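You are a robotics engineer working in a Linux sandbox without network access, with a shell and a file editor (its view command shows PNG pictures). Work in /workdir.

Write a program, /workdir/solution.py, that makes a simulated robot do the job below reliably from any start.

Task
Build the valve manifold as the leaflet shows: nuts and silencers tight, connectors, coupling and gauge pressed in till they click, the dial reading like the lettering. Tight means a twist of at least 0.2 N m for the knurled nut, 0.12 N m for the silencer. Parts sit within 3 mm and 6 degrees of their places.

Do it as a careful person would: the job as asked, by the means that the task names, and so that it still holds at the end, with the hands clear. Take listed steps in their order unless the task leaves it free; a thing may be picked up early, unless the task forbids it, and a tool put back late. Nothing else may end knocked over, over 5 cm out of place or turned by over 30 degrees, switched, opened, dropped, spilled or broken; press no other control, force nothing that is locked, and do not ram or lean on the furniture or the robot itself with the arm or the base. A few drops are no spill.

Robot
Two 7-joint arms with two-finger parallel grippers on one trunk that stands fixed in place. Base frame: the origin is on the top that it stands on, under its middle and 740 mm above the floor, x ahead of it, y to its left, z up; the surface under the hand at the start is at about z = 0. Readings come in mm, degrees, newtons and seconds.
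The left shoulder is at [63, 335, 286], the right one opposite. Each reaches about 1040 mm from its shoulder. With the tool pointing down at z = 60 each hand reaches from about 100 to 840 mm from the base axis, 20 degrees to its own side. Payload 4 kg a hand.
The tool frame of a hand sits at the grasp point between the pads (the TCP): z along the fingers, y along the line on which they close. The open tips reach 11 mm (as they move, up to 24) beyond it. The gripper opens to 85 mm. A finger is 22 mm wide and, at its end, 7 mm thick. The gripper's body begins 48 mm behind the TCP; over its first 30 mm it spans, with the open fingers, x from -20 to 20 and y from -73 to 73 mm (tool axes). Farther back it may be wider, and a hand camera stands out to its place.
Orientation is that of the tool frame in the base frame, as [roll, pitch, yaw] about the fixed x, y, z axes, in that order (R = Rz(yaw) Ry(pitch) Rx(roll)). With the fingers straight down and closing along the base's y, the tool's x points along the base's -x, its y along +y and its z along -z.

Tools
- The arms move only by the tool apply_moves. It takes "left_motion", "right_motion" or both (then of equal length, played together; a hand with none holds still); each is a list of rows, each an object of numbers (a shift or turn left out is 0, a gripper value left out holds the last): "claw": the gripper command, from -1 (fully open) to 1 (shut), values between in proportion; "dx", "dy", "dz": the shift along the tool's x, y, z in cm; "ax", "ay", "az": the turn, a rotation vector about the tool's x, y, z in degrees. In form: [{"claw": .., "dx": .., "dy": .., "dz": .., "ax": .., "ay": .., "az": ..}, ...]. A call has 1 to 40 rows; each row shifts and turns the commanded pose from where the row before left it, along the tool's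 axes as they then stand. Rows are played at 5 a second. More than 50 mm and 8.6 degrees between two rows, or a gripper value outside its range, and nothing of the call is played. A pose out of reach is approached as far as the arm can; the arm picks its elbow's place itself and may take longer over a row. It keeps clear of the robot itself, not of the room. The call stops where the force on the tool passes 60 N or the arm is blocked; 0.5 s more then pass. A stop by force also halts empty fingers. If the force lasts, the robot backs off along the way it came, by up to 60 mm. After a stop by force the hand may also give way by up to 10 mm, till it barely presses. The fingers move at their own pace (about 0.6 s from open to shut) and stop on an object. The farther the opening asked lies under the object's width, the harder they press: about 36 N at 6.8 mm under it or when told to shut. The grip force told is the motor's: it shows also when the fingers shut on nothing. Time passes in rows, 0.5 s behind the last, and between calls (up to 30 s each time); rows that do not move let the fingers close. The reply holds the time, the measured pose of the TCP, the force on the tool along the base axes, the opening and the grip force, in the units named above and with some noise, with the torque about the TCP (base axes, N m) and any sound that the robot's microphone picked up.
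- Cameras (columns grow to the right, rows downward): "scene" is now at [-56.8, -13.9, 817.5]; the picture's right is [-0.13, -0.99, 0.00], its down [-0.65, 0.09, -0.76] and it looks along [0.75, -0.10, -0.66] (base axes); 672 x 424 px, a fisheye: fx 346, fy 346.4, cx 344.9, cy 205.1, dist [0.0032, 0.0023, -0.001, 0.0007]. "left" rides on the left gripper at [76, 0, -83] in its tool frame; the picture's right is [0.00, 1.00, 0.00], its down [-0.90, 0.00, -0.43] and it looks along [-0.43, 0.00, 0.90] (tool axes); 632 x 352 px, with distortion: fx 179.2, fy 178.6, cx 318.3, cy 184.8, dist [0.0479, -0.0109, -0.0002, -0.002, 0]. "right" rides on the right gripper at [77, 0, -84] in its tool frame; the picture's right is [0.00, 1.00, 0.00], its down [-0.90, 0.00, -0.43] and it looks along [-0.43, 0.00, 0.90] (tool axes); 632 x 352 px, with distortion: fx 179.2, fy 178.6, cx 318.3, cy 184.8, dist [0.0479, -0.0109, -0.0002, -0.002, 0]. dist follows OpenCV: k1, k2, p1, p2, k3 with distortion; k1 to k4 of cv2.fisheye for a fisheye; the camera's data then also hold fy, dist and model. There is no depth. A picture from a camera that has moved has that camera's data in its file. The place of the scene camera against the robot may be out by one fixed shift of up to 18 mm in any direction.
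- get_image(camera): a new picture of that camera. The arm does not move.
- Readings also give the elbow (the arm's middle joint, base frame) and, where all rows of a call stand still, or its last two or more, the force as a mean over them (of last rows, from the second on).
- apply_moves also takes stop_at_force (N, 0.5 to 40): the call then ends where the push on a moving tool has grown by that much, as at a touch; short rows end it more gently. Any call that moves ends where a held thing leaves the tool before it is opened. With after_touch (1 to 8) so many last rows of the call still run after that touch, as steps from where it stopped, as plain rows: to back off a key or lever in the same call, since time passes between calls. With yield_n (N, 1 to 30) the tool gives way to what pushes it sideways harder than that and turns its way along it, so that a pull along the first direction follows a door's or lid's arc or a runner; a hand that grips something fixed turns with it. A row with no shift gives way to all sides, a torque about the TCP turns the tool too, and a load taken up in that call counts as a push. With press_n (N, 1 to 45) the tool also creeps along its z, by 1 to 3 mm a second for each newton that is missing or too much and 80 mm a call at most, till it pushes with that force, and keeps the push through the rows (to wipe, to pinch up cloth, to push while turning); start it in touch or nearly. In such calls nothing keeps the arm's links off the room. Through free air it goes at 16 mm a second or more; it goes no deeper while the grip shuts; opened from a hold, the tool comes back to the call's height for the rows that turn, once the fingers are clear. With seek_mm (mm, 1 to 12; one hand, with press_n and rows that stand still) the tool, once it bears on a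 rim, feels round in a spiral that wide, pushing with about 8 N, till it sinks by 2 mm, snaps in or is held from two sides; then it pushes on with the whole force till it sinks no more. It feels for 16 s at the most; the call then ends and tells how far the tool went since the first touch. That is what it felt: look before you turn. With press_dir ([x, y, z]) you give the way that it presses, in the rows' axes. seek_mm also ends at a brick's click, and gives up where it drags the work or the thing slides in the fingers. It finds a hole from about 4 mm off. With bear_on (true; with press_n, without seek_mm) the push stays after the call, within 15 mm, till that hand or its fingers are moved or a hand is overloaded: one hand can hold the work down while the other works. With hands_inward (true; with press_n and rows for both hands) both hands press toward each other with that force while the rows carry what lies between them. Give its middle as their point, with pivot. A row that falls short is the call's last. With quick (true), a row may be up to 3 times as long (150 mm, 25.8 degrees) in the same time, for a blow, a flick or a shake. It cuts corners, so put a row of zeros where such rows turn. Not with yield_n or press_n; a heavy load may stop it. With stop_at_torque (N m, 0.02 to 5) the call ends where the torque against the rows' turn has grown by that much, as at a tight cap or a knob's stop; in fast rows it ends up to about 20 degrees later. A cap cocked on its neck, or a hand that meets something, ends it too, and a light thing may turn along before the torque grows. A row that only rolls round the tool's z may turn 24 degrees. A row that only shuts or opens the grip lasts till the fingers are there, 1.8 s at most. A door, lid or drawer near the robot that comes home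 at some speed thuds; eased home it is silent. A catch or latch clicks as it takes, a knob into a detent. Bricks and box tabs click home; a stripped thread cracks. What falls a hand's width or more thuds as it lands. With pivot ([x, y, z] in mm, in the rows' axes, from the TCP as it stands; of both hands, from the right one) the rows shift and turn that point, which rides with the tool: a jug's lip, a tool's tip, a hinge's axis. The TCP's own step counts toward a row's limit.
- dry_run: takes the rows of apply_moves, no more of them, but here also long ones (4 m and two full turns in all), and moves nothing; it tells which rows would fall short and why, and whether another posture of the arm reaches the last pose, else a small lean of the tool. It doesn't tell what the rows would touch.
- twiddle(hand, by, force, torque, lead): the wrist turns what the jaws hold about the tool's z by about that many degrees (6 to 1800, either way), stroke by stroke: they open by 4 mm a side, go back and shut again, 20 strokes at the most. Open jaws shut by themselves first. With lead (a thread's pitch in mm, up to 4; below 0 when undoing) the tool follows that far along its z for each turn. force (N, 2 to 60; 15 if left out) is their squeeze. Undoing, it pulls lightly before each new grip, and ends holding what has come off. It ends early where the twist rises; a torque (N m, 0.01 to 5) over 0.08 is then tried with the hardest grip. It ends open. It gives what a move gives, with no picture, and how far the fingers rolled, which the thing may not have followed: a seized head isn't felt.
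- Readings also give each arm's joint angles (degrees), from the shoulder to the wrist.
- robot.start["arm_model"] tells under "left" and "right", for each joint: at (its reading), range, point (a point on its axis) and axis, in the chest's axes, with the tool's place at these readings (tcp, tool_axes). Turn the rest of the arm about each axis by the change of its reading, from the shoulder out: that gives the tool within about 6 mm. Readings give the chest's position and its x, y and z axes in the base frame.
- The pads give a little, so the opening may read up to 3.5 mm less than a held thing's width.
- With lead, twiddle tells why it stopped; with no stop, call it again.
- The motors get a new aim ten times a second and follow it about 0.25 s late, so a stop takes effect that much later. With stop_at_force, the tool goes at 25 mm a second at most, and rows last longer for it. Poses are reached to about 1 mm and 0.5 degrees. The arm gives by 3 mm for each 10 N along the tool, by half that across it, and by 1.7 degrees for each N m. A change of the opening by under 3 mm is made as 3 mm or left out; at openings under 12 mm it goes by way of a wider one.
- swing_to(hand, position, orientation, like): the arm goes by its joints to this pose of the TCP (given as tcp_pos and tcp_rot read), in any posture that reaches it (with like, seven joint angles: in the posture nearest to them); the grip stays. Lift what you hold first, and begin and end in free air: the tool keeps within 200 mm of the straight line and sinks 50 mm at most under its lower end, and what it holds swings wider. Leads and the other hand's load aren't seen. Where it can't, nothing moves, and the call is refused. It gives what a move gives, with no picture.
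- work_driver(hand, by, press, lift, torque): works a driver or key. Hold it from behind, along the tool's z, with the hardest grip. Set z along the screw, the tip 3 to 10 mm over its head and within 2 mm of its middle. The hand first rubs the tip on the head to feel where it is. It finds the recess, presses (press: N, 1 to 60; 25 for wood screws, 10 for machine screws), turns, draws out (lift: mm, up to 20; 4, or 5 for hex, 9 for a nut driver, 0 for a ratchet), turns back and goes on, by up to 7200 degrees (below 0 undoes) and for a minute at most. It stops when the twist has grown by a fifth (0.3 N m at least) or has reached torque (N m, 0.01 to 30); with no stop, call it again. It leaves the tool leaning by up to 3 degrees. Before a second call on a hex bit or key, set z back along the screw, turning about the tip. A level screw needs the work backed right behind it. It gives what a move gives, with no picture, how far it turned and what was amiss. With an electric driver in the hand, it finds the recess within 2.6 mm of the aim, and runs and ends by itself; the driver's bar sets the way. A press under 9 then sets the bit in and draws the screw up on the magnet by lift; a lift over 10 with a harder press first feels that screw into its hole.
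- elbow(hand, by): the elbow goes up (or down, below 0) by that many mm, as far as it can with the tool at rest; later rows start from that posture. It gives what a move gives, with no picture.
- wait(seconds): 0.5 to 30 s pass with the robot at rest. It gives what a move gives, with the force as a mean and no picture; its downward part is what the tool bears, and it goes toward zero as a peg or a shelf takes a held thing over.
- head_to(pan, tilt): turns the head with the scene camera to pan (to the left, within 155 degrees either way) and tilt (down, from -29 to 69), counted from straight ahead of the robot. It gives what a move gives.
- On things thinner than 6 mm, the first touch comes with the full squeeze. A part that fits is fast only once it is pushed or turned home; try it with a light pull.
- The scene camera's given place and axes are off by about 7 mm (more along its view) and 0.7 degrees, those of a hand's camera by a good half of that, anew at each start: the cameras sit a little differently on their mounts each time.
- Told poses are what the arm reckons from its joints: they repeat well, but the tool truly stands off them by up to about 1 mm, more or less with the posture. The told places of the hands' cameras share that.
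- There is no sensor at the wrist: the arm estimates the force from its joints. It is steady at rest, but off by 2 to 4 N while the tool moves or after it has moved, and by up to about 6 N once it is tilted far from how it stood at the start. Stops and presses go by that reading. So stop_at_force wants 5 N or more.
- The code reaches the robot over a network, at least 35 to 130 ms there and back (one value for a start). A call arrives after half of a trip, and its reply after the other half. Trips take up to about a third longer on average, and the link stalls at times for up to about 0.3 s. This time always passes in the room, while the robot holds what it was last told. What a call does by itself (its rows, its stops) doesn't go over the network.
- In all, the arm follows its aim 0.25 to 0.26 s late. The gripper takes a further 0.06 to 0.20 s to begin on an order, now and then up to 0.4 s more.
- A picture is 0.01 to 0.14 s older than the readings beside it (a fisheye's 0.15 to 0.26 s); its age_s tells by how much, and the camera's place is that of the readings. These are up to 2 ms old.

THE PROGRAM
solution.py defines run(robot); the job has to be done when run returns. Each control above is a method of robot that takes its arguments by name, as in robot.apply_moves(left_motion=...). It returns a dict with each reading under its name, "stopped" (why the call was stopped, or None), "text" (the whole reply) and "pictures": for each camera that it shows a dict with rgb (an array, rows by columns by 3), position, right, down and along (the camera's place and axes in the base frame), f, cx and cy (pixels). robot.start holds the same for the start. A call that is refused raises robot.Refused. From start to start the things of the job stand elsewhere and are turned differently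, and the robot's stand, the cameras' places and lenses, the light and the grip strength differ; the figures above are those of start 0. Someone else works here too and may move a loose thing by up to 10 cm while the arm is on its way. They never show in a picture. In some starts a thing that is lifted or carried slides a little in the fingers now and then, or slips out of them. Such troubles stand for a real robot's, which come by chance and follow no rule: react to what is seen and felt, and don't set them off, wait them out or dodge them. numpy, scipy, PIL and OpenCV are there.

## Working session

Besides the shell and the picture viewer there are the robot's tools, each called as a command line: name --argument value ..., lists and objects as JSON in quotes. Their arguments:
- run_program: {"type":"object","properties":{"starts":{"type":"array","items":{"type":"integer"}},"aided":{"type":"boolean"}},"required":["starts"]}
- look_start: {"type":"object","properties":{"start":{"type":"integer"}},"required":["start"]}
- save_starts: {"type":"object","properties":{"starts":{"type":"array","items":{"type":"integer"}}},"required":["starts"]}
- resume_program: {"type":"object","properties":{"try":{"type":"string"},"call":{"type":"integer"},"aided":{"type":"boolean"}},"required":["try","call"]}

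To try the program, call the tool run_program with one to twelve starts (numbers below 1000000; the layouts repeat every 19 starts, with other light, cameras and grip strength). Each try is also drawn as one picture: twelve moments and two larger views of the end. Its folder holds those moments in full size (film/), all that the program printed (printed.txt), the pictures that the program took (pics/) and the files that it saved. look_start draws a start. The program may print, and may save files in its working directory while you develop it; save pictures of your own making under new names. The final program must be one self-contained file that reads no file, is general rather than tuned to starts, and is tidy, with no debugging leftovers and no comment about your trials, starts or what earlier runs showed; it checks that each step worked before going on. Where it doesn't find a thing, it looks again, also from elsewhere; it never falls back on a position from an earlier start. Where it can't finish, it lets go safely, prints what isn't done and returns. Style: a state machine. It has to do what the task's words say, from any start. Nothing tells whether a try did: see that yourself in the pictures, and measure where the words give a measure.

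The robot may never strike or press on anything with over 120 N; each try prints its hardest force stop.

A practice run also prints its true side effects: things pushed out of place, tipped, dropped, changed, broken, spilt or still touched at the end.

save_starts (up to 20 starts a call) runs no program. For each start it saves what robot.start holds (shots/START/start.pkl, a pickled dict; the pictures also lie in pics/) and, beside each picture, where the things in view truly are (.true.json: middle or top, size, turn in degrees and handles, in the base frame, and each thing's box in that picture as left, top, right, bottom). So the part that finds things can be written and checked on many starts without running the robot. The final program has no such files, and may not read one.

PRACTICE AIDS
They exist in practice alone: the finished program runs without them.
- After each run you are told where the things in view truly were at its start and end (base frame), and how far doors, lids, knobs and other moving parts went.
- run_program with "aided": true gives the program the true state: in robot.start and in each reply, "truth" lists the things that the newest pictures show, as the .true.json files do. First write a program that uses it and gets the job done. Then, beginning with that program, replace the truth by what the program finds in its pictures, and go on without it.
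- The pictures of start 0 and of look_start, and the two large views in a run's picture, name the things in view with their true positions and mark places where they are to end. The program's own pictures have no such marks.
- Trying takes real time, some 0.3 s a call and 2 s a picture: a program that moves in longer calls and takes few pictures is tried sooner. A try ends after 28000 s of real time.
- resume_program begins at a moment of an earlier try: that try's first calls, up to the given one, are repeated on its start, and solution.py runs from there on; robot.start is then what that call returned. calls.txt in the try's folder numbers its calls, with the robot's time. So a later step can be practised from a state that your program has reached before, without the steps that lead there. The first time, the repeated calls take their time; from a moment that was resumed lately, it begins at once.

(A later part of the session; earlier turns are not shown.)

```bash
cd /workdir; cat src/l_job.py
```

```text
# ---------------------------------------------------------------------------
# The job: a state machine in which every state returns the next one
# ---------------------------------------------------------------------------

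CLEAR_POSES = {'left': moved(down(20), (130, 540, 360)), 'right': moved(down(180), (270, -260, 360))}
EFFORT_PER_SEAT = 20


def roll_rows(degrees):
    count = math.ceil(abs(degrees) / STROKE_STEP)
    return [{'az': degrees / count} for _ in range(count)]


class Job:
    def __init__(self, robot):
        self.rig, self.bench = Rig(robot), Bench()
        self.pilot = Pilot(self.rig, self.bench)
        self.scout = Scout(self.pilot)
        self.effort, self.attempts, self.views = collections.Counter(), 0, []
        self.kind = self.part = self.move = self.landing = None
        self.is_surveyed = self.is_checked = False

    def run(self):
        state = self.survey
        while state:
            try:
                state = state()
            except (Setback, self.rig.robot.Refused) as trouble:
                print(f'Setback in {state.__name__}: {trouble}')
                self.effort[self.kind] += 1
                state = None if state == self.finish else self.recover
        for kind in KINDS:
            if self.bench.open_seats(kind):
                print(f'Not done: {len(self.bench.open_seats(kind))} x {kind.name}')

    @property
    def arm(self):
        return self.pilot.arm

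    def excess(self):
        """How far the effort spent on the present step has passed what it may take."""
        return self.effort[self.kind] - (EFFORT_PER_SEAT * len(self.kind.seats) if self.kind else 3)

    # Getting to know the bench

    def survey(self):
        """Takes the arms out of the picture and finds the fixtures with the head's camera."""
        rig, bench = self.rig, self.bench
        for arm, T in CLEAR_POSES.items():
            rig.move(arm, moved(rig.aims[arm], (370 - rig.aims[arm][2, 3]) * UP))
            rig.swing(arm, T, joints_for(arm, T))
        bench.places = {}
        bench.parts = [Part(kind, place, place.local) for kind in (SEALS, BODIES, COILS, NUTS) for place in kind.pockets]
        bench.seek_wall(self.scout.overview((LEAFLET, VALVE_TRAY, PLATE, FITTING_TRAY), 7. * self.effort[None]))
        return self.inspect

    def inspect(self):
        """Takes a closer look at the fixtures and finds the fittings."""
        bench, pilot = self.bench, self.pilot
        work = np.array([bench.places[fixture][:3, 3] for fixture in (PLATE, FITTING_TRAY)])
        views = self.scout.use(min(ARMS, key=lambda arm: np.linalg.norm(work - SHOULDERS[arm], axis=1).max()))
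        self.scout.find_again(FITTING_TRAY)
        for corner in ((-70, -110, 0), (-70, 110, 0), (70, 110, 0), (70, -110, 0)):
            views += filter(None, [pilot.look_at(carry(bench.places[FITTING_TRAY], corner), 300)])
        either_way = [bench.places[FITTING_TRAY] @ turn(2, yaw) for yaw in (0, 180)]
        bench.seek_fixture(FITTING_TRAY, views[-4:], either_way, 12, 4)
        for fixture in (LEAFLET, VALVE_TRAY):
            before = bench.places[fixture]
            if bench.seek_fixture(fixture, views, [before @ turn(2, a) for a in range(-6, 7, 3)], 60, 6) < FAIR_MATCH:
                bench.places[fixture] = before
            elif fixture is LEAFLET:
                bench.places[WALL] = bench.places[LEAFLET] @ inverse(before) @ bench.places[WALL]
        bench.adjust(views)
        self.scout.take_stock(views, bench.places[FITTING_TRAY][:3, 3], 260)
        pilot.margin, self.is_surveyed = 18., True
        return self.choose

    def search(self):
        return self.choose if self.scout.search(self.kind, self.bench.open_seats(self.kind)) else self.finish

    def examine(self):
        self.scout.locate(self.part)
        return self.choose

    def look_again(self):
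        """No move has been found: what is known of the parts and the plate may be out of date."""
        self.effort[self.kind] += 5
        self.pilot.refused.clear()
        self.scout.find_again(PLATE)
        for part in [part for part in self.bench.parts if part.kind is self.kind and not part.is_home]:
            self.scout.locate(part)
        return self.choose

    # Deciding

    def choose(self):
        """Picks the leaflet's next step, a part for it and a move for that part."""
        bench = self.bench
        kind = next((kind for kind in KINDS if bench.open_seats(kind)), None)
        if kind is None:
            return self.finish if self.is_checked else self.check_all
        self.kind, self.move, self.attempts = kind, None, 0
        self.effort[kind] += 1
        if self.excess() > 0:
            return self.finish
        parts = [part for part in bench.parts if part.kind is kind and not part.is_home]
        if kind in bench.missing() and (bench.last_seen is not None or not parts):
            return self.search
        for part in [part for part in parts if not part.is_examined][:1]:
            self.part = part
            return self.examine
        seats, stages = bench.open_seats(kind), STAGES
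        for part in [part for part in parts if part.place in seats][:1]:
            parts, seats = [part], [part.place]
            stages = [Planner.in_place] if kind.thread or kind.clicks else STAGES
        planners = {part: Planner(bench, self.pilot.spaces(part), kind, seats) for part in parts}
        for stage in itertools.takewhile(lambda _: not self.move, stages):
            for part, planner in planners.items():
                source = part.place or Place(None, part.local), bench.pose(part)
                move = planner.best(stage, [source], self.move.cost if self.move else np.inf)
                if move:
                    self.part, self.move = part, move
        if not self.move:
            return self.search if kind in bench.missing() else self.look_again
        take = self.move.take
        bench.correct(self.part, moved(take.pose, (bench.pose(self.part) - take.pose)[2, 3] * UP)
                      if take is self.move.put else take.pose)
        self.head_for(self.move.put)
        return self.approach

    def head_for(self, put):
        self.move.put, self.landing = put, inverse(self.bench.pose(put.place)) @ put.pose

    def goal(self):
        """The tool's pose with the held part where it is to be let go."""
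        return self.bench.pose(self.move.put.place) @ self.landing @ self.pilot.hold.tool

    def height(self):
        return (self.pilot.tool - self.goal())[2, 3]

    # Taking a part

    def approach(self):
        """Brings the open hand over the part, and makes sure of where that lies."""
        pilot, part, take = self.pilot, self.part, self.move.take
        self.scout.use(self.move.arm)
        self.rig.grip(self.arm, take.opening)
        pilot.go(take.empty.top, take.empty.joints)
        self.views = []
        if self.sight_part():
            pilot.way_out = [take.empty.top]
            pilot.straight(self.bench.pose(part) @ inverse(take.pose) @ take.empty.bend)
            if self.sight_part():
                return self.grasp if take.opening else self.drag
            pilot.withdraw()
        return self.choose

    def sight_part(self):
        """Fits the part and its fixture anew; tells whether the planned grasp still suits."""
        bench, part, kind, take = self.bench, self.part, self.kind, self.move.take
        self.views.append(self.pilot.look())
        if part.base and not self.scout.track(part.base, self.views):
            self.pilot.withdraw()
            self.scout.find_again(part.base)
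            return False
        T = bench.pose(part)
        spot = self.scout.spot(kind, T, self.views, part)
        if spot.views:
            sighting = spot.judge(T, on_level(2.5, 4) if part.place or kind.rests_at(T) else anyhow(1.2, 2))
            if not part.place and (sighting.match < .6 or gap(sighting.pose, T)[0] > 2.5):
                sighting = max(sighting, spot.identify(), key=lambda sighting: sighting.merit)
            if not sighting.is_sure:
                part.is_examined = False
                return False
            T = sighting.pose
            if kind is GAUGES and self.move.put.place in kind.seats and take is not self.move.put:
                T = T @ turn(2, dial_turn(spot.views, [T] * len(spot.views)) or 0.)
            bench.correct(part, T)
        return np.linalg.norm((T - take.pose)[:2, 3]) < 3 and gap(T, take.pose)[1] < 6

    def grasp(self):
        pilot, part, take = self.pilot, self.part, self.move.take
        aim, direction = self.bench.pose(part) @ take.hold.tool, take.empty.direction
        goal = pilot.true_to(aim)
        pilot.straight(moved(goal, 40 * direction))
        pilot.way_out.insert(0, moved(goal, 45 * direction))
        short = pilot.feel(goal)
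        if self.rig.readings['stopped'] and short < 3.5:
            pilot.straight(moved(pilot.tool, 2 * direction), settle=True)
        if short > 3.5 or abs(self.rig.grip(self.arm, 0) - take.hold.width) > 3:
            self.rig.grip(self.arm, take.opening)
            self.distrust(take.hold, 12)
            part.is_examined = False
            raise Setback(f'the fingers have missed the {self.kind.name}')
        x, _, z = offset(aim, pilot.tool)[:3]
        pilot.hold, self.rig.sounds = take.hold.at(take.hold.tool @ shift(x, 0, z)), ''
        self.bench.parts.remove(part)
        if take is self.move.put:
            return self.tighten if self.kind.thread else self.press
        return self.lift

    def distrust(self, failed, cost):
        for hold in holds_of(self.kind):
            hold.cost += cost * (hold.width == failed.width and abs(hold.lean - failed.lean) < 8)

    def lift(self):
        pilot, take = self.pilot, self.move.take
        pilot.way_out = [moved(pilot.tool, (take.loaded.bend - take.tool)[:3, 3]), take.loaded.top]
        pilot.straight(pilot.way_out[0], 5., stop_at_force=20)
        pilot.withdraw()
        return self.carry

    def drag(self):
        pilot, part, take, put = self.pilot, self.part, self.move.take, self.move.put
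        pilot.way_out.insert(0, pilot.tool)
        pilot.feel(moved(self.bench.pose(part) @ take.hold.tool, -4 * take.empty.direction), 5.)
        self.rig.aims[self.arm] = pilot.tool
        pilot.press(self.rig.rows_to(self.arm, moved(pilot.tool, (put.tool - take.tool)[:3, 3]), 3.), 7.)
        pilot.way_out = [put.empty.bend, put.empty.top]
        self.bench.correct(part, blend(take.pose, put.pose, .7))
        part.is_examined = False
        pilot.withdraw()
        return self.choose

    # Putting it down

    def carry(self):
        put = self.move.put
        self.pilot.go(put.loaded.top, put.loaded.joints)
        self.views = []
        return self.insert if self.sight_goal() else self.rethink

    def sight_goal(self):
        """Fits the held part and the fixture anew; tells whether the planned stance still suits."""
        pilot, put = self.pilot, self.move.put
        self.views.append(pilot.look())
        held = self.scout.measure_hold(self.views[-1], self.move.take.tool)
        if self.has_slipped():
            raise Setback(f'the {self.kind.name} has slipped out')
        if held is None:
            return False
        if self.kind is GAUGES and put.place in GAUGES.seats:
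            skew = dial_turn(self.views, [view.tools[self.arm] @ held for view in self.views])
            if skew is None:
                return False
            held = held @ turn(2, skew)
        pilot.hold = pilot.hold.at(inverse(held))
        if put.place.base and not self.scout.track(put.place.base, self.views):
            pilot.withdraw()
            self.scout.find_again(put.place.base)
            return False
        distance, angle = gap(self.goal(), put.tool)
        return distance < 3.5 and angle < 5

    def has_slipped(self):
        return self.rig.width(self.arm) < self.pilot.hold.width / 2

    def rethink(self):
        """Finds a stance for the part as it is held now; after some attempts, no longer at a seat."""
        self.attempts += 1
        self.effort[self.kind] += .5
        seats = [seat for seat in self.kind.seats if self.bench.is_free(seat)]
        seats *= self.move.put.place in self.kind.seats and self.attempts < 5
        planner = Planner(self.bench, {self.arm: self.pilot.space(self.arm)}, self.kind, seats)
        put = planner.place_for(self.arm, self.pilot.hold, self.attempts < 7)
        if put is None or self.attempts > 9:
            return self.let_go
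        self.head_for(put)
        return self.carry

    def insert(self):
        """Lines the part up over its place and lowers it until it touches."""
        pilot, put, kind = self.pilot, self.move.put, self.kind
        direction, on_seat = put.loaded.direction, put.place in kind.seats
        over = (put.place.depth + 7 if put.place.depth else 30) * direction
        pilot.way_out = [put.loaded.top]
        pilot.straight(moved(self.goal(), over), 10.)
        if not self.sight_goal():
            pilot.withdraw()
            return self.rethink
        goal = pilot.true_to(self.goal())
        pilot.straight(moved(goal, over - 2 * direction))
        pilot.way_out.insert(0, moved(goal, over))
        pilot.feel(moved(goal, -2 * direction))
        if self.has_slipped():
            raise Setback(f'the {kind.name} has slipped out')
        if on_seat and kind.clicks:
            return self.press
        highest = 2.5 + (kind.thread.height if on_seat and kind.thread else 0.)
        if self.height() > highest and put.place.depth:
            pilot.press([STILL] * 3, 10., seek_mm=4)
        if self.height() > highest + 3 * (not put.place.depth):
            return self.back_off
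        return self.tighten if on_seat and kind.thread and put.hold.is_straight and pilot.hold.is_straight else self.release

    def back_off(self):
        """The part hasn't gone in; if it won't come out either, it stays."""
        self.attempts += 1
        if not self.rig.move(self.arm, moved(self.pilot.tool, (self.move.put.place.depth + 7) * UP), 3., stop_at_force=12):
            self.pilot.feel(self.goal())
            self.part.is_fast = self.kind.clicks
            return self.release
        self.pilot.way_out = [self.move.put.loaded.top]
        self.pilot.withdraw()
        return self.rethink

    def press(self):
        """Feels for the hole if need be, and presses the part in until it clicks."""
        if self.height() > 3.5:
            self.pilot.press([STILL] * 3, 28., seek_mm=4)
        for force in (30., 40.):
            if not self.has_clicked() and self.height() < 4:
                self.pilot.press([STILL] * 5, force)
        self.part.is_fast = self.has_clicked()
        return self.release if self.part.is_fast else self.back_off

    def has_clicked(self):
        return any(word in self.rig.sounds for word in ('snap', 'click'))

    def tighten(self):
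        """Runs the part down in long strokes, then turns it until the twist has risen to the torque."""
        rig, arm, thread, part = self.rig, self.arm, self.kind.thread, self.part
        (low, high), width, start = self.move.put.arc, self.pilot.hold.width, rig.aims[self.arm]
        height, full = self.height(), 360 * thread.height / thread.lead
        part.turned = max(part.turned, full - 360 * (height + .7) / thread.lead)
        roll, turned, part.is_fast = 0., 0., False
        while not part.is_fast and turned < full + 720:
            if part.turned < full - 400:
                by = min(high - roll, full - 380 - part.turned)
                reply = rig.play(arm, [{'claw': claw(width - 3)}] + roll_rows(by) + [STILL])
                rig.aims[arm] = rig.aims[arm] @ turn(2, by)
                if reply['stopped'] or abs(rig.width(arm) - width) > 3.5:
                    break
                rig.grip(arm, width + 8)
            else:
                by = min(high - roll, 90.)
                reply = rig.call('twiddle', hand=arm, by=by, force=15, lead=thread.lead, torque=thread.torque)
                rig.aims[arm], part.is_fast = self.pilot.tool, 'rose to the torque' in (reply['stopped'] or '')
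                if reply['stopped']:
                    break
            turned, part.turned = turned + by, part.turned + by
            lower = start @ shift(z=min(thread.lead * turned / 360, max(height - .5, 0.))) @ turn(2, roll + by)
            rig.play(arm, rig.rows_to(arm, lower, 5.) + roll_rows(low - roll - by))
            rig.aims[arm], roll = lower @ turn(2, low - roll - by), low
        return self.release

    def release(self):
        pilot, part, put = self.pilot, self.part, self.move.put
        self.rig.grip(self.arm, put.opening)
        self.bench.add(part, self.bench.pose(put.place) @ pose(R=self.landing[:3, :3]), put.place.base and put.place)
        pilot.hold, pilot.way_out = None, [put.empty.top]
        pilot.straight(moved(pilot.tool, 45 * put.empty.direction), 10.)
        self.views = [pilot.look()]
        pilot.withdraw()
        part.seatings += put.place in self.kind.seats
        return self.verify if part.place else self.choose

    def verify(self):
        """Sees whether the part stands right in its place; if in doubt, from two more sides."""
        bench, part, kind = self.bench, self.part, self.kind
        is_done = part.place in kind.seats and (part.is_fast or not (kind.thread or kind.clicks))
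        for attempt in range(2):
            if attempt:
                self.views = self.pilot.look_round([carry(bench.pose(part), kind.shape.middle)] * 2, 200)
            self.scout.track(part.base, self.views)
            sighting = self.scout.standing(kind, part.place, bench.pose(part), self.views, part)
            is_right = sighting and (not is_done or (sighting.pose - bench.pose(part))[2, 3] < 2.5)
            if is_right:
                break
        if not sighting:
            bench.lose(part)
        elif is_done and (is_right or part.seatings > 2):
            if not is_right:
                print(f'In doubt: a {kind.name} does not look right after {part.seatings} attempts')
            if kind is GAUGES:
                self.read_dial(sighting.pose)
            part.is_home = True
            self.pilot.refused.clear()
        else:
            bench.correct(part, sighting.pose)
        return self.choose

    def read_dial(self, T):
        """A gauge that has clicked in can't be turned any more; a crooked dial can only be reported."""
        upright = pose(T[:3, 3], self.bench.pose(self.part.place)[:3, :3])
        skew = dial_turn(self.views, [upright] * len(self.views))
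        if skew is not None and abs(skew) > 6:
            print(f'Not done: the dial is turned by {skew:.0f} degrees')

    # Troubles, and the end

    def recover(self):
        """Gets the hand into free air again."""
        pilot = self.pilot
        self.rig.aims[self.arm] = pilot.tool
        if pilot.hold and self.has_slipped():
            pilot.hold, self.bench.last_seen = None, pilot.tool[:3, 3]
            self.distrust(self.move.take.hold, 3)
        if self.excess() > 6:
            return self.finish
        pilot.withdraw()
        if not self.is_surveyed:
            return self.survey if self.excess() <= 0 else self.finish
        return self.rethink if pilot.hold else self.choose

    def let_go(self):
        """Lowers a part for which there is no stance onto the table, as it is held."""
        pilot = self.pilot
        planner = Planner(self.bench, {self.arm: pilot.space(self.arm)}, self.kind, [])
        for spot, roll in itertools.product(planner.open_spots(self.arm), ROLLS):
            over = pose(spot + pilot.tool[2, 3] * UP, (roll @ pilot.tool)[:3, :3])
            joints = pilot.space(self.arm).postures([over, moved(over, (45 - over[2, 3]) * UP)], 0.)
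            if joints:
                pilot.go(over, joints[0])
                break
        pilot.way_out = [pilot.tool]
        pilot.feel(moved(pilot.tool, -pilot.tool[2, 3] * UP))
        self.rig.grip(self.arm, pilot.hold.width + 14)
        pilot.hold, self.bench.last_seen = None, pilot.tool[:3, 3]
        pilot.withdraw()
        return self.choose

    def check_all(self):
        """A last look at the whole manifold; a part that is no longer in its place is looked at closely."""
        self.is_checked = True
        bench = self.bench
        views = self.pilot.look_round([carry(bench.places[PLATE], (x, 0, 60)) for x in (-60, 60, 0)], 230)
        if views and self.scout.track(PLATE, views):
            for part in [part for part in bench.parts if part.kind.thread or part.kind.clicks]:
                if not self.scout.standing(part.kind, part.place, bench.pose(part), views, part):
                    self.kind, self.part, self.views, part.is_home = part.kind, part, views, False
                    self.verify()
        return self.choose

    def finish(self):
        if self.pilot.hold:
            self.let_go()
        self.pilot.withdraw()
        for arm in (self.arm, other(self.arm)):
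            self.pilot.park(arm)


def run(robot):
    Job(robot).run()
```

```bash
cd /workdir; cat src/k_scout.py
```

```text
# ---------------------------------------------------------------------------
# Keeping the bench up to date
# ---------------------------------------------------------------------------

HEAD_POSES = ((-40, 62), (5, 65), (45, 58))
HOLD_PLAY = vec(1, 0, .4)


class Scout:
    def __init__(self, pilot):
        self.pilot, self.rig, self.bench, self.calibrated = pilot, pilot.rig, pilot.bench, set()

    def overview(self, fixtures, pan=0.):
        """Finds fixtures anywhere on the table with the head's camera."""
        views, poses = [], [flat_pose(400, 100, yaw) for yaw in range(-180, 180, 6)]
        for turned_by, tilted_by in HEAD_POSES:
            self.rig.call('head_to', pan=turned_by + pan, tilt=tilted_by)
            self.rig.call('wait', seconds=.5)
            views.append(self.rig.look('scene'))
        for fixture in fixtures:
            if self.bench.seek_fixture(fixture, views, poses, (450, 750), 10) < .3:
                raise Setback(f'the {NAMES[fixture]} is not in sight')
        return views

    def use(self, arm):
        """Makes an arm the acting one; gives the views that its camera's calibration has taken."""
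        if arm != self.pilot.arm or not self.calibrated:
            self.pilot.park(other(arm))
            self.pilot.arm = arm
        return [] if arm in self.calibrated else self.calibrate()

    def look_round(self, point, distance, obliquity):
        """Two views of a point; the other arm takes them if it is nearer and the acting one can't."""
        nearest = min(ARMS, key=lambda arm: np.linalg.norm(point - SHOULDERS[arm]))
        for arm in dict.fromkeys((self.pilot.arm, nearest)):
            self.use(arm)
            self.rig.grip(arm, FULL_OPENING)
            views = self.pilot.look_round([point] * 2, distance, obliquity)
            if len(views) == 2:
                break
        return views

    def calibrate(self):
        pilot, bench, views = self.pilot, self.bench, []
        self.rig.grip(pilot.arm, FULL_OPENING)
        for x, distance, obliquity in ((0, 300, 10), (-70, 240, 30), (70, 240, 10), (0, 240, 30),
                                       (40, 270, 20), (-40, 270, 5)):
            target = carry(bench.places[PLATE], (x, 0, PLATE_TOP))
            views += filter(None, [pilot.look_at(target, distance, views, obliquity)])
            if len(views) == 1:
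                yaws = [a + b for a in (0, 180) for b in range(-9, 10, 3)]
                bench.seek_fixture(PLATE, views, [bench.places[PLATE] @ turn(2, yaw) for yaw in yaws], 110, 5)
            good = bench.calibrate(views) if len(views) >= 4 else []
            if len(good) >= 4 or len(good) == 3 and len(views) > 4:
                if self.calibrated:
                    bench.adjust(good)
                self.calibrated.add(pilot.arm)
                return good
        self.rig.mounts[pilot.arm] = HERE
        raise Setback('the pictures of the plate disagree')

    def track(self, fixture, views):
        """Fits a fixture anew; if it fits badly, it is sought all about its old place."""
        bench, before = self.bench, self.bench.places[fixture]
        match, near = bench.refit(fixture, views), bench.places[fixture]
        if match < GOOD_MATCH or gap(before, near)[0] > 3:
            poses = [before @ turn(2, yaw) for yaw in range(-35, 36, 5)]
            bench.seek_fixture(fixture, views[-1:], poses, 120, 5)
            wide = bench.refit(fixture, views[-1:])
            if wide < match + .03:
                bench.places[fixture] = near
            match = max(match, wide)
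        if match < FAIR_MATCH:
            bench.places[fixture] = before
        return match >= FAIR_MATCH

    def find_again(self, fixture):
        """Looks for a fixture from farther off, and then over the whole table."""
        for attempt in range(2):
            views = self.pilot.look_round([self.bench.places[fixture][:3, 3]], 330, 10)
            if views and self.track(fixture, views):
                return
            if not attempt:
                self.pilot.park(self.pilot.arm)
                self.overview([fixture])
        raise Setback(f'the {NAMES[fixture]} is not in sight')

    def spot(self, kind, T, views, *but):
        return Spot(kind, carry(T, kind.shape.middle), views, self.bench.bodies(*but))

    def standing(self, kind, place, T, views, *but):
        """The best sighting of a part on a place's stud or in its hole, at any height; None if it isn't there."""
        spot = self.spot(kind, T, views, *but)
        heights = np.arange(0, min(place.depth, 16) + 1, 4) if place in kind.seats else [0]
        sightings = [spot.judge(moved(T, height * UP), (.7, .7, 1.5, 1, 1, 2)) for height in heights if spot.views]
        sightings = [(s.score - .04 * height, s) for s, height in zip(sightings, heights) if s.is_sure]
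        return max(sightings, key=lambda pair: pair[0])[1] if sightings else None

    def take_stock(self, views, centre, half, seats=()):
        """Adds the missing parts that the views show: in pockets, on some seats, or lying about the centre."""
        bench = self.bench
        for kind in bench.missing():
            for place in kind.pockets + [seat for seat in seats if seat in kind.seats]:
                if kind in bench.missing() and bench.is_free(place):
                    sighting = self.standing(kind, place, bench.pose(place), views)
                    if sighting:
                        bench.add(Part(kind, place), sighting.pose, place)
        for level in (0., (TRAY_TOP + PLATE_TOP) / 2):
            self.find_loose(views, vec(*centre[:2], level), half)

    def find_loose(self, views, centre, half):
        bench, found = self.bench, []
        backdrops = [Backdrop(view, bench.bodies()) for view in views if bench.missing()]
        for kind in dict.fromkeys(bench.missing()):
            poses = [moved(T, centre) for poses in kind.ways_to_lie(45) for T in poses]
            for T in best_places(backdrops, kind.shape, poses, half, 4, bench.missing().count(kind) + 2):
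                spot = self.spot(kind, T, views)
                found += [(spot.identify(), kind)] if spot.views else []
        taken = []
        for sighting, kind in sorted(found, key=lambda pair: -pair[0].merit):
            middle = carry(sighting.pose, kind.shape.middle)
            if (sighting.is_sure and sighting.merit > .3 and kind in bench.missing()
                    and all(np.linalg.norm(middle - point) > 22 for point in taken)):
                taken.append(middle)
                bench.add(Part(kind), sighting.pose)

    def locate(self, part):
        """A close look at a loose part from two sides."""
        bench, middle = self.bench, carry(self.bench.pose(part), part.kind.shape.middle)
        views = self.look_round(middle, 220, 25)
        if not views:
            raise Setback(f'there is no view of the {part.kind.name}')
        for fixture in WORK:
            if fixture.distance(carry(inverse(bench.places[fixture]), middle[None]))[0] < 60:
                self.track(fixture, views)
        bench.lose(part)
        known = len(bench.parts)
        self.take_stock(views, middle, 36, [part.place])
        for found in bench.parts[known:]:
            if found.kind is part.kind:
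                found.is_examined, bench.last_seen = True, None

    def search(self, kind, seats):
        """Looks where a part was last seen, at the fixtures, and then all over the table, until one is found."""
        bench, count = self.bench, self.bench.missing().count(kind)
        first = bench.places[kind.pockets[0].base][:3, 3] if bench.last_seen is None else bench.last_seen * (1, 1, 0)
        grid = [vec(x, y, 0) for x in (60, 260, 460, 660) for y in range(-700, 800, 200)]
        grid = [point for point in grid if carry(inverse(bench.places[WALL]), point)[1] < -40]
        targets = [first] + sorted([bench.places[f][:3, 3] for f in WORK] + grid,
                                   key=lambda point: np.linalg.norm(point - first))
        for target in targets:
            views = self.look_round(target, 280, 15)
            for fixture in WORK if views else []:
                if np.linalg.norm(bench.places[fixture][:3, 3] - target) < 220:
                    self.track(fixture, views)
            if views:
                self.take_stock(views, target, 170, seats)
            if bench.missing().count(kind) < count:
                bench.last_seen = None
                return True
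        return False

    def measure_hold(self, view, taken_at):
        """The held part's pose in the tool frame as a view shows it; None if it can't be made out.

        A picture tells little about shifts along the line of sight, so only a clear gain counts as a slide.
        """
        hold, arm = self.pilot.hold, self.pilot.arm
        shape, held, tool = hold.shape, inverse(hold.tool), view.tools[arm]
        across = unit(np.cross(BACK, carry(held, shape.middle) - CAMERA))
        give = HOLD_PLAY * across / (HOLD_PLAY @ across ** 2)
        pivot = shift(z=tip_reach(hold.width) - 6)
        backdrop = Backdrop(view, self.bench.bodies(), carry(tool @ held, 60 * CUBE))
        size = max(support([backdrop], shape, tool @ held)[1], 100.)

        def fitted(slide, swing, sigma):
            T = moved(pivot @ turn(1, swing) @ inverse(pivot) @ held, slide)
            fit, = refine([Fit(shape, T, sigma, arm)], [view], (), (4, 3, 2, 2, 1.5, 1.5))
            error = (carry(fit.pose, shape.middle) - carry(T, shape.middle)) * (1, 0, 1)
            doubt = .15 * slide.any() + .004 * np.linalg.norm(slide) + .025 * (error @ across) ** 2 + .1 * bool(swing)
            merit = fit.match + .25 * support([backdrop], shape, fit.in_room(view))[0] / size - doubt
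            return merit, fit.match, moved(fit.pose, (error @ across) * give - error)

        falls = [unit(-T[2, :3] * (1, 0, 1)) for T in (tool, taken_at)]
        falls = falls[:1 + (angle_between(*falls) > 20)]
        slides = [0 * UP] + [mm * fall for fall in falls for mm in (-6, -3, 2.5, 5, 8, 11, 14, 17)]
        fits = [fitted(slide, 0, (1.5, 1.2, 1.5, 1.5, 1.5, .4)) for slide in slides]
        if max(match for _, match, _ in fits) < .55:
            fits += [fitted(mm * falls[0], swing, (2, 1.2, 2, 1.5, 5, .4))
                     for mm in (0, 5, 11) for swing in (-30, -14, 14, 30)]
        merit, match, T = max(fits, key=lambda fit: fit[0])
        self.note = f'{merit:.2f}/{match:.2f} nominal {fits[0][0]:.2f}'
        view.load = [(shape, tool @ T)]
        return T if merit > .3 else None
```

```bash
cd /workdir; cat src/g_sight.py src/g_kinds.py src/b_models.py
```

```text
# ---------------------------------------------------------------------------
# Recognising a part
# ---------------------------------------------------------------------------

CUBE = np.array(list(itertools.product((-1., 1.), repeat=3)))
# The gauge's needle and the ticks of its scale, as angle and radius; each point comes with two blank ones beside it.
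DIAL_INK = [(225, r) for r in np.arange(-1, 9, .5)] + [(225 - 13.5 * k, 15.5) for k in range(21)]
DIAL_PRINT = np.array([carry(turn(2, a), [(r, side, DIAL) for side in (0, -1.8, 1.8)]) for a, r in DIAL_INK])


def on_level(mm, degrees):
    """The expected error of a pose that can only shift and turn on its level."""
    return mm, mm, .05, .02, .02, degrees


def anyhow(mm, degrees):
    return mm, mm, mm, degrees, degrees, degrees


class Sighting:
    """A pose of a part, with how well the colours (about -3 to 3) and the edges (0 to 1) bear it out."""

    def __init__(self, T, colour, match, merit):
        self.pose, self.colour, self.match, self.merit = T, colour, match, merit
        self.score = colour + 5 * match
        self.is_sure = colour > -.6 and match > .35 and self.score > 2.6


class Spot:
    """The pictures that show a place among known bodies, for judging which part lies there and how."""

    def __init__(self, kind, point, views, bodies):
        self.kind, self.point, self.bodies, self.obstacles = kind, point, bodies, Obstacles(bodies)
        probes = point + 9 * CUBE + (0, 0, 4)
        views = [view for view in views if view.within(view.project(point[None]), 8)[0]
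                 and hidden(view.eye, probes, bodies + view.hands()).mean() < .7]
        self.views = sorted(views, key=lambda view: np.linalg.norm(view.eye - point))[:4]
        around = point + (kind.shape.radius + 36) * CUBE
        self.backdrops = [Backdrop(view, bodies, around, telling=kind.telling) for view in self.views]
        scales = [view.focal[0] / np.linalg.norm(view.eye - point) for view in self.views]
        self.size = max(kind.shape.skin[2].sum() / 4 * np.square(scales).sum(), 1.)

    def merit(self, T):
        """Evidence of the colours, less a penalty if the part would float or sink into something."""
        touch = self.obstacles.clearance(as_balls(carry(T, self.kind.shape.points)), 10.)
        return support(self.backdrops, self.kind.shape, T)[0] / self.size - .15 * max(abs(touch) - 1.5, 0.)

    def judge(self, T, sigma, reaches=(4, 3, 2.5, 2, 1.5, 1.5)):
        fit, = refine([Fit(self.kind.shape, T, sigma)], self.views, self.bodies, reaches)
        total, count = support(self.backdrops, self.kind.shape, fit.pose)
        match = fit.match * min(fit.seen / 25, 1.)
        return Sighting(fit.pose, total / max(count, self.size / 4), match, self.merit(fit.pose) + match)

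    def identify(self):
        """The likeliest pose: at rest on the table or a fixture, or leaning."""
        shape, guesses = self.kind.shape, []
        for level in {0., self.obstacles.level(self.point)}:
            for poses in self.kind.ways_to_lie(12, level):
                poses = [moved(T, (*self.point[:2], 0)) for T in poses]
                guesses += best_poses(self.backdrops, shape, poses, 16, 2)[:3]
        guesses.sort(key=lambda T: -self.merit(T))
        found = sorted((self.judge(T, on_level(3, 8)) for T in guesses[:8]), key=lambda sighting: -sighting.merit)
        if found[0].merit > .3:
            other = [s for s in found if angle_between(s.pose[2, :3], found[0].pose[2, :3]) > 20][:1]
            found += [self.judge(climb(self.merit, s.pose, shape.middle, ((2.5, 10), (1.2, 5))), anyhow(2, 6))
                      for s in found[:1] + other if s.merit > found[0].merit - .6]
        return max(found, key=lambda sighting: sighting.merit + .25 * self.kind.rests_at(sighting.pose))


def dial_turn(views, poses):
    """How far a gauge is turned from the pose that it has in each view, by needle and scale; None if they aren't seen."""
    turns, centres = np.arange(-180, 180), np.mgrid[-1.5:1.6:.5, -1.5:1.6:.5, :1].reshape(3, -1).T
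    points = np.array([carry(turn(2, a), DIAL_PRINT) for a in turns]) + centres[:, None, None, None]
    profile = np.zeros(len(turns))
    for view, T in zip(views, poses):
        if unit(view.eye - carry(T, (0, 0, DIAL))) @ T[:3, 2] > .55:
            tones = sample(view.tones[..., 1:].mean(-1), view.project(carry(T, points)))
            profile += np.clip(tones[..., 1:].min(-1) - tones[..., 0], -.3, 1.2).mean(-1).max(0)
    return float(turns[profile.argmax()]) if profile.max() > .4 else None


# ---------------------------------------------------------------------------
# The kinds of parts: how they lie, how they are held, where they belong
# ---------------------------------------------------------------------------

SIDES = [sign * axis for axis in np.eye(3) for sign in (1, -1)]
RIGHT, LEFT, BACK, FRONT, TOP, BOTTOM = SIDES
ROLLS = [turn(2, a) for a in range(0, 360, 15)]


def tipped(degrees):
    """The direction that is up in a round part whose axis leans by this angle."""
    return turn(0, -degrees)[:3, 2]


class Grip:
    """The pads close along an axis of the part, on faces that overlap within a box."""

    def __init__(self, axis, x, y, z, cost=0.):
        self.axis, self.cost = axis, cost
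        self.low, self.high = vec(x, y, z).T
        self.width = (self.high - self.low)[axis]


class Place:
    """Where a part can stand on a fixture (or, with no base, on the table); a stud or hole guides it over the depth."""

    def __init__(self, base, local, depth=0.):
        self.base, self.local, self.depth = base, local, depth


class Thread:
    """A part touches its thread at a height over its seat; it is tightened with the torque."""

    def __init__(self, height, lead, torque):
        self.height, self.lead, self.torque = height, lead, torque


class Kind:
    """rests are the directions that are up when the part lies still; twins are turns that leave it looking the same."""

    def __init__(self, name, shape, grips, rests, pockets, seats, twins=(HERE,), thread=None, clicks=False):
        self.name, self.shape, self.grips, self.rests = name, shape, grips, rests
        self.pockets, self.seats, self.twins, self.thread, self.clicks = pockets, seats, twins, thread, clicks
        self.is_round = len(twins) >= len(ROLLS)

    def telling(self):
        """The colours of the small features, which tell one way of lying from another."""
        _, _, areas, colours = self.shape.skin
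        return [c for c in ('brass', 'blue') if 0 < areas[colours == c].sum() < .15 * areas.sum()]

    def lying(self, up, yaw=0., level=0.):
        """The pose in which the part touches a level with this direction up and its middle over the origin."""
        T = turn(2, yaw) @ pose(R=aligning(up, UP))
        x, y, _ = carry(T, self.shape.middle)
        return moved(T, (-x, -y, level - carry(T, self.shape.corners)[:, 2].min()))

    def rests_at(self, T):
        if self.is_round:
            return any(abs(tilt(T) - angle_between(up, UP)) < 1 for up in self.rests)
        return any(angle_between(T[2, :3], up) < 1 for up in self.rests)

    def ways_to_lie(self, step, level=0.):
        """Poses for every rest, and for ways to lean, at yaws this step apart."""
        others = [tipped(a) for a in (0, 25, 50, 130, 155, 180)] if self.is_round else SIDES
        ups = self.rests + [up for up in others if all(angle_between(up, rest) > 5 for rest in self.rests)]
        return [[self.lying(up, yaw, level) for yaw in range(0, 360, 360 if self.is_round and abs(up[2]) > .99 else step)]
                for up in ups]


def places(base, xs, y, z, depth=0.):
    return [Place(base, shift(x, y, z), depth) for x in xs]


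def on_studs(z):
    return places(PLATE, STUDS, 22, z, STUD_TOP - z)


def either_way_up(twins, height):
    return twins + [shift(z=height) @ FLIPPED @ twin for twin in twins]


SILENCERS = Kind('silencer', SILENCER,
                 [Grip(0, (-11.4, 11.4), (-1, 1), (0, 10.7)), Grip(2, (-4, 4), (-4, 4), (-8, 35.6), 30)],
                 [tipped(102)], places(FITTING_TRAY, COLUMNS[:2], 33.5, TRAY_TOP, 8),
                 places(PLATE, (-110.7, 110.7), 30, PLATE_TOP, 8), ROLLS, Thread(6, 1.4, .2))
SEALS = Kind('seal plate', SEAL,
             [Grip(0, (-16, 16), (-18, 18), (0, 4)), Grip(1, (-13, 13), (-21, 21), (0, 4))],
             [TOP, BOTTOM], places(VALVE_TRAY, COLUMNS, -98.7, 29), on_studs(PLATE_TOP), either_way_up([HERE], 4))
BODIES = Kind('valve body', BODY,
              [Grip(0, (-16, 16), (-21, 21), (0, 22)), Grip(1, (-4, 4), (-31, 21), (7, 15), 20),
               Grip(2, (-16, 16), (-21, 9), (0, 22))],
              [TOP, RIGHT, LEFT, FRONT], places(VALVE_TRAY, COLUMNS, -18.5, TRAY_TOP), on_studs(32))
COILS = Kind('coil', COIL,
             [Grip(0, (-15, 15), (-16, 18), (0, 31.6)), Grip(1, (-13, 13), (-50, 20), (0, 12), 20),
              Grip(2, (-15, 15), (-18, 20), (0, 31.6))],
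             [TOP, RIGHT, LEFT, FRONT], places(VALVE_TRAY, COLUMNS, 89.4, TRAY_TOP), on_studs(54))
NUTS = Kind('knurled nut', NUT, [Grip(0, (-12.5, 12.5), (-1, 1), (0, 13)), Grip(2, (-9, 9), (-9, 9), (0, 13))],
            [TOP, tipped(90)], places(FITTING_TRAY, COLUMNS, -103.3, TRAY_TOP), on_studs(85.6),
            either_way_up(ROLLS, 13), Thread(6.3, 1., .3))
CONNECTORS = Kind('connector', CONNECTOR,
                  [Grip(0, (-12, 12), (-11, 11), (1, 25)), Grip(1, (-5, 5), (-25.6, 12), (9, 19), 10),
                   Grip(2, (-7, 7), (-2, 2), (-9, 27), 40)],
                  [RIGHT, LEFT, FRONT], places(FITTING_TRAY, COLUMNS, -30.3, TRAY_TOP, 9),
                  places(PLATE, STUDS, -14, 66, 9), clicks=True)
GAUGES = Kind('gauge', GAUGE, [Grip(0, (-20, 20), (-1, 1), (7, 24)), Grip(2, (-3, 3), (-3, 3), (-14, 25.5), 30)],
              [tipped(90), BOTTOM], places(FITTING_TRAY, [0], 97.5, TRAY_TOP, 14),
              places(PLATE, [-105], -30, PLATE_TOP, 14), ROLLS, clicks=True)
COUPLINGS = Kind('coupling', COUPLING,
                 [Grip(0, (-9.4, 9.4), (-1, 1), (0, 20)), Grip(2, (-4, 4), (-4, 4), (-13, 24), 30)],
                 [tipped(90), BOTTOM], places(FITTING_TRAY, COLUMNS[2:], 33.5, TRAY_TOP, 13),
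                 places(PLATE, [105], -30, PLATE_TOP, 13), ROLLS, clicks=True)
KINDS = (SILENCERS, SEALS, BODIES, COILS, NUTS, CONNECTORS, GAUGES, COUPLINGS)


# ---------------------------------------------------------------------------
# The things of the job. Every frame has z up and its front toward -y.
# ---------------------------------------------------------------------------

PLATE_TOP, TRAY_TOP, STUD_TOP, DIAL = 28., 22., 96.5, 25.5
STUDS = (-58., 0., 58.)
COLUMNS = (-60.8, 0., 60.8)
FORWARD = turn(0, 90)
FLIPPED = turn(0, 180)


def hole(x, y, z, diameter, colour='black'):
    return disc(shift(x, y, z), diameter, colour)


def rod(low, high, radius, colour, frame=None, sides=20):
    return turned([(low, radius), (high, radius)], colour, frame, sides)


PLATE = Shape([block((-130, 130), (-55, 55), (0, PLATE_TOP), 'metal', corner=1)]
              + [rod(PLATE_TOP, 86, 4.7, 'brass', shift(x, 22), 12) for x in STUDS]
              + [rod(86, STUD_TOP, 3.9, 'brass', shift(x, 22), 12) for x in STUDS]
              + [rod(PLATE_TOP, 39.5, 2.2, 'metal', shift(x, 35), 8) for x in STUDS],
              [hole(x, 30, PLATE_TOP, 14) for x in (-110.7, 110.7)] + [hole(x, 9, PLATE_TOP, 4.8) for x in STUDS]
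              + [hole(-105, -30, PLATE_TOP, 9.8), hole(105, -30, PLATE_TOP, 11.7)], spacing=3.5)
VALVE_TRAY = Shape([block((-90, 90), (-130, 130), (0, TRAY_TOP), 'tray', corner=1)], spacing=6)
FITTING_TRAY = Shape(VALVE_TRAY.solids,
                     [hole(x, 33.5, TRAY_TOP, d) for x, d in zip(COLUMNS, (12.8, 12.8, 11.2))]
                     + [hole(0, 97.5, TRAY_TOP, 9)] + [slot(shift(x, -30.3, TRAY_TOP), 17, 4.8) for x in COLUMNS],
                     spacing=6)

SEAL = Shape([block((-16, 16), (-21, 21), (0, 4), 'red', corner=3)],
             [disc(side @ shift(0, y, 2), d, 'none') for side in (shift(z=2), shift(z=2) @ FLIPPED)
              for y, d in ((0, 11.2), (-13, 6), (13, 6))], spacing=2)
BODY = Shape([block((-16, 16), (-21, 21), (0, 22), 'blue', corner=1),
              rod(22, 28.5, 2, 'metal', shift(0, 13), 8), rod(21, 31, 5, 'brass', shift(z=11.3) @ FORWARD, 12)],
             [hole(0, 0, 22, 12.4), disc(FLIPPED, 12)], spacing=2)
COIL = Shape([block((-15, 15), (-18, 20), (0, 31.6), 'black', corner=3),
              block((-15, 15), (-50, -18), (0, 12), 'black', corner=1)],
             [hole(0, 0, 31.6, 10.6), hole(-6, -36, 12, 5), hole(6, -36, 12, 5)], spacing=2)
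NUT = Shape([rod(0, 13, 12.8, 'metal')], [hole(0, 0, 13, 9.7), disc(FLIPPED, 9.6)], spacing=2)
CONNECTOR = Shape([block((-12, 12), (-12, 12), (0, 26), 'grey', corner=1.5, bevel=.8),
                   rod(12, 16, 5.5, 'black', shift(z=14) @ FORWARD, 12),
                   rod(16, 25.6, 7.4, 'black', shift(z=14) @ FORWARD, 12),
                   rod(26, 27, 3, 'brass', sides=12)]
                  + [rod(-9, 0, 2, 'brass', shift(x), 8) for x in (-6, 6)], spacing=2)
SILENCER = Shape([rod(0, 10.7, 11.3, 'brass'), turned([(10.7, 9.8), (35.6, 5.5)], 'bronze'), rod(-8, 0, 5, 'brass')],
                 spacing=2)
COUPLING = Shape([rod(0, 20, 9, 'black'), rod(20, 24, 8.4, 'blue'), rod(-13, 0, 4.6, 'metal', sides=12)],
                 [hole(0, 0, 24, 8)], spacing=2)
GAUGE = Shape([turned([(6.5, 19.3), (24, 20), (DIAL, 19.3)], 'black', sides=28), rod(0, 6.5, 7, 'brass', sides=12),
               rod(-14, 0, 4, 'brass', sides=12)], [hole(0, 0, DIAL, 36, 'white')], spacing=2)

LEANING = shift(z=4) @ turn(0, 60)
LEAFLET = Shape([block((-210, 210), (0, 300), (-3, 0), 'paper', frame=LEANING),
                 block((-210, 210), (5, 190), (0, 3), 'paper')], spacing=20)
WORK = (PLATE, VALVE_TRAY, FITTING_TRAY)
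WALL = Shape([block((-1500, 1500), (0, 200), (0, 1500), 'wall')], spacing=500)
```

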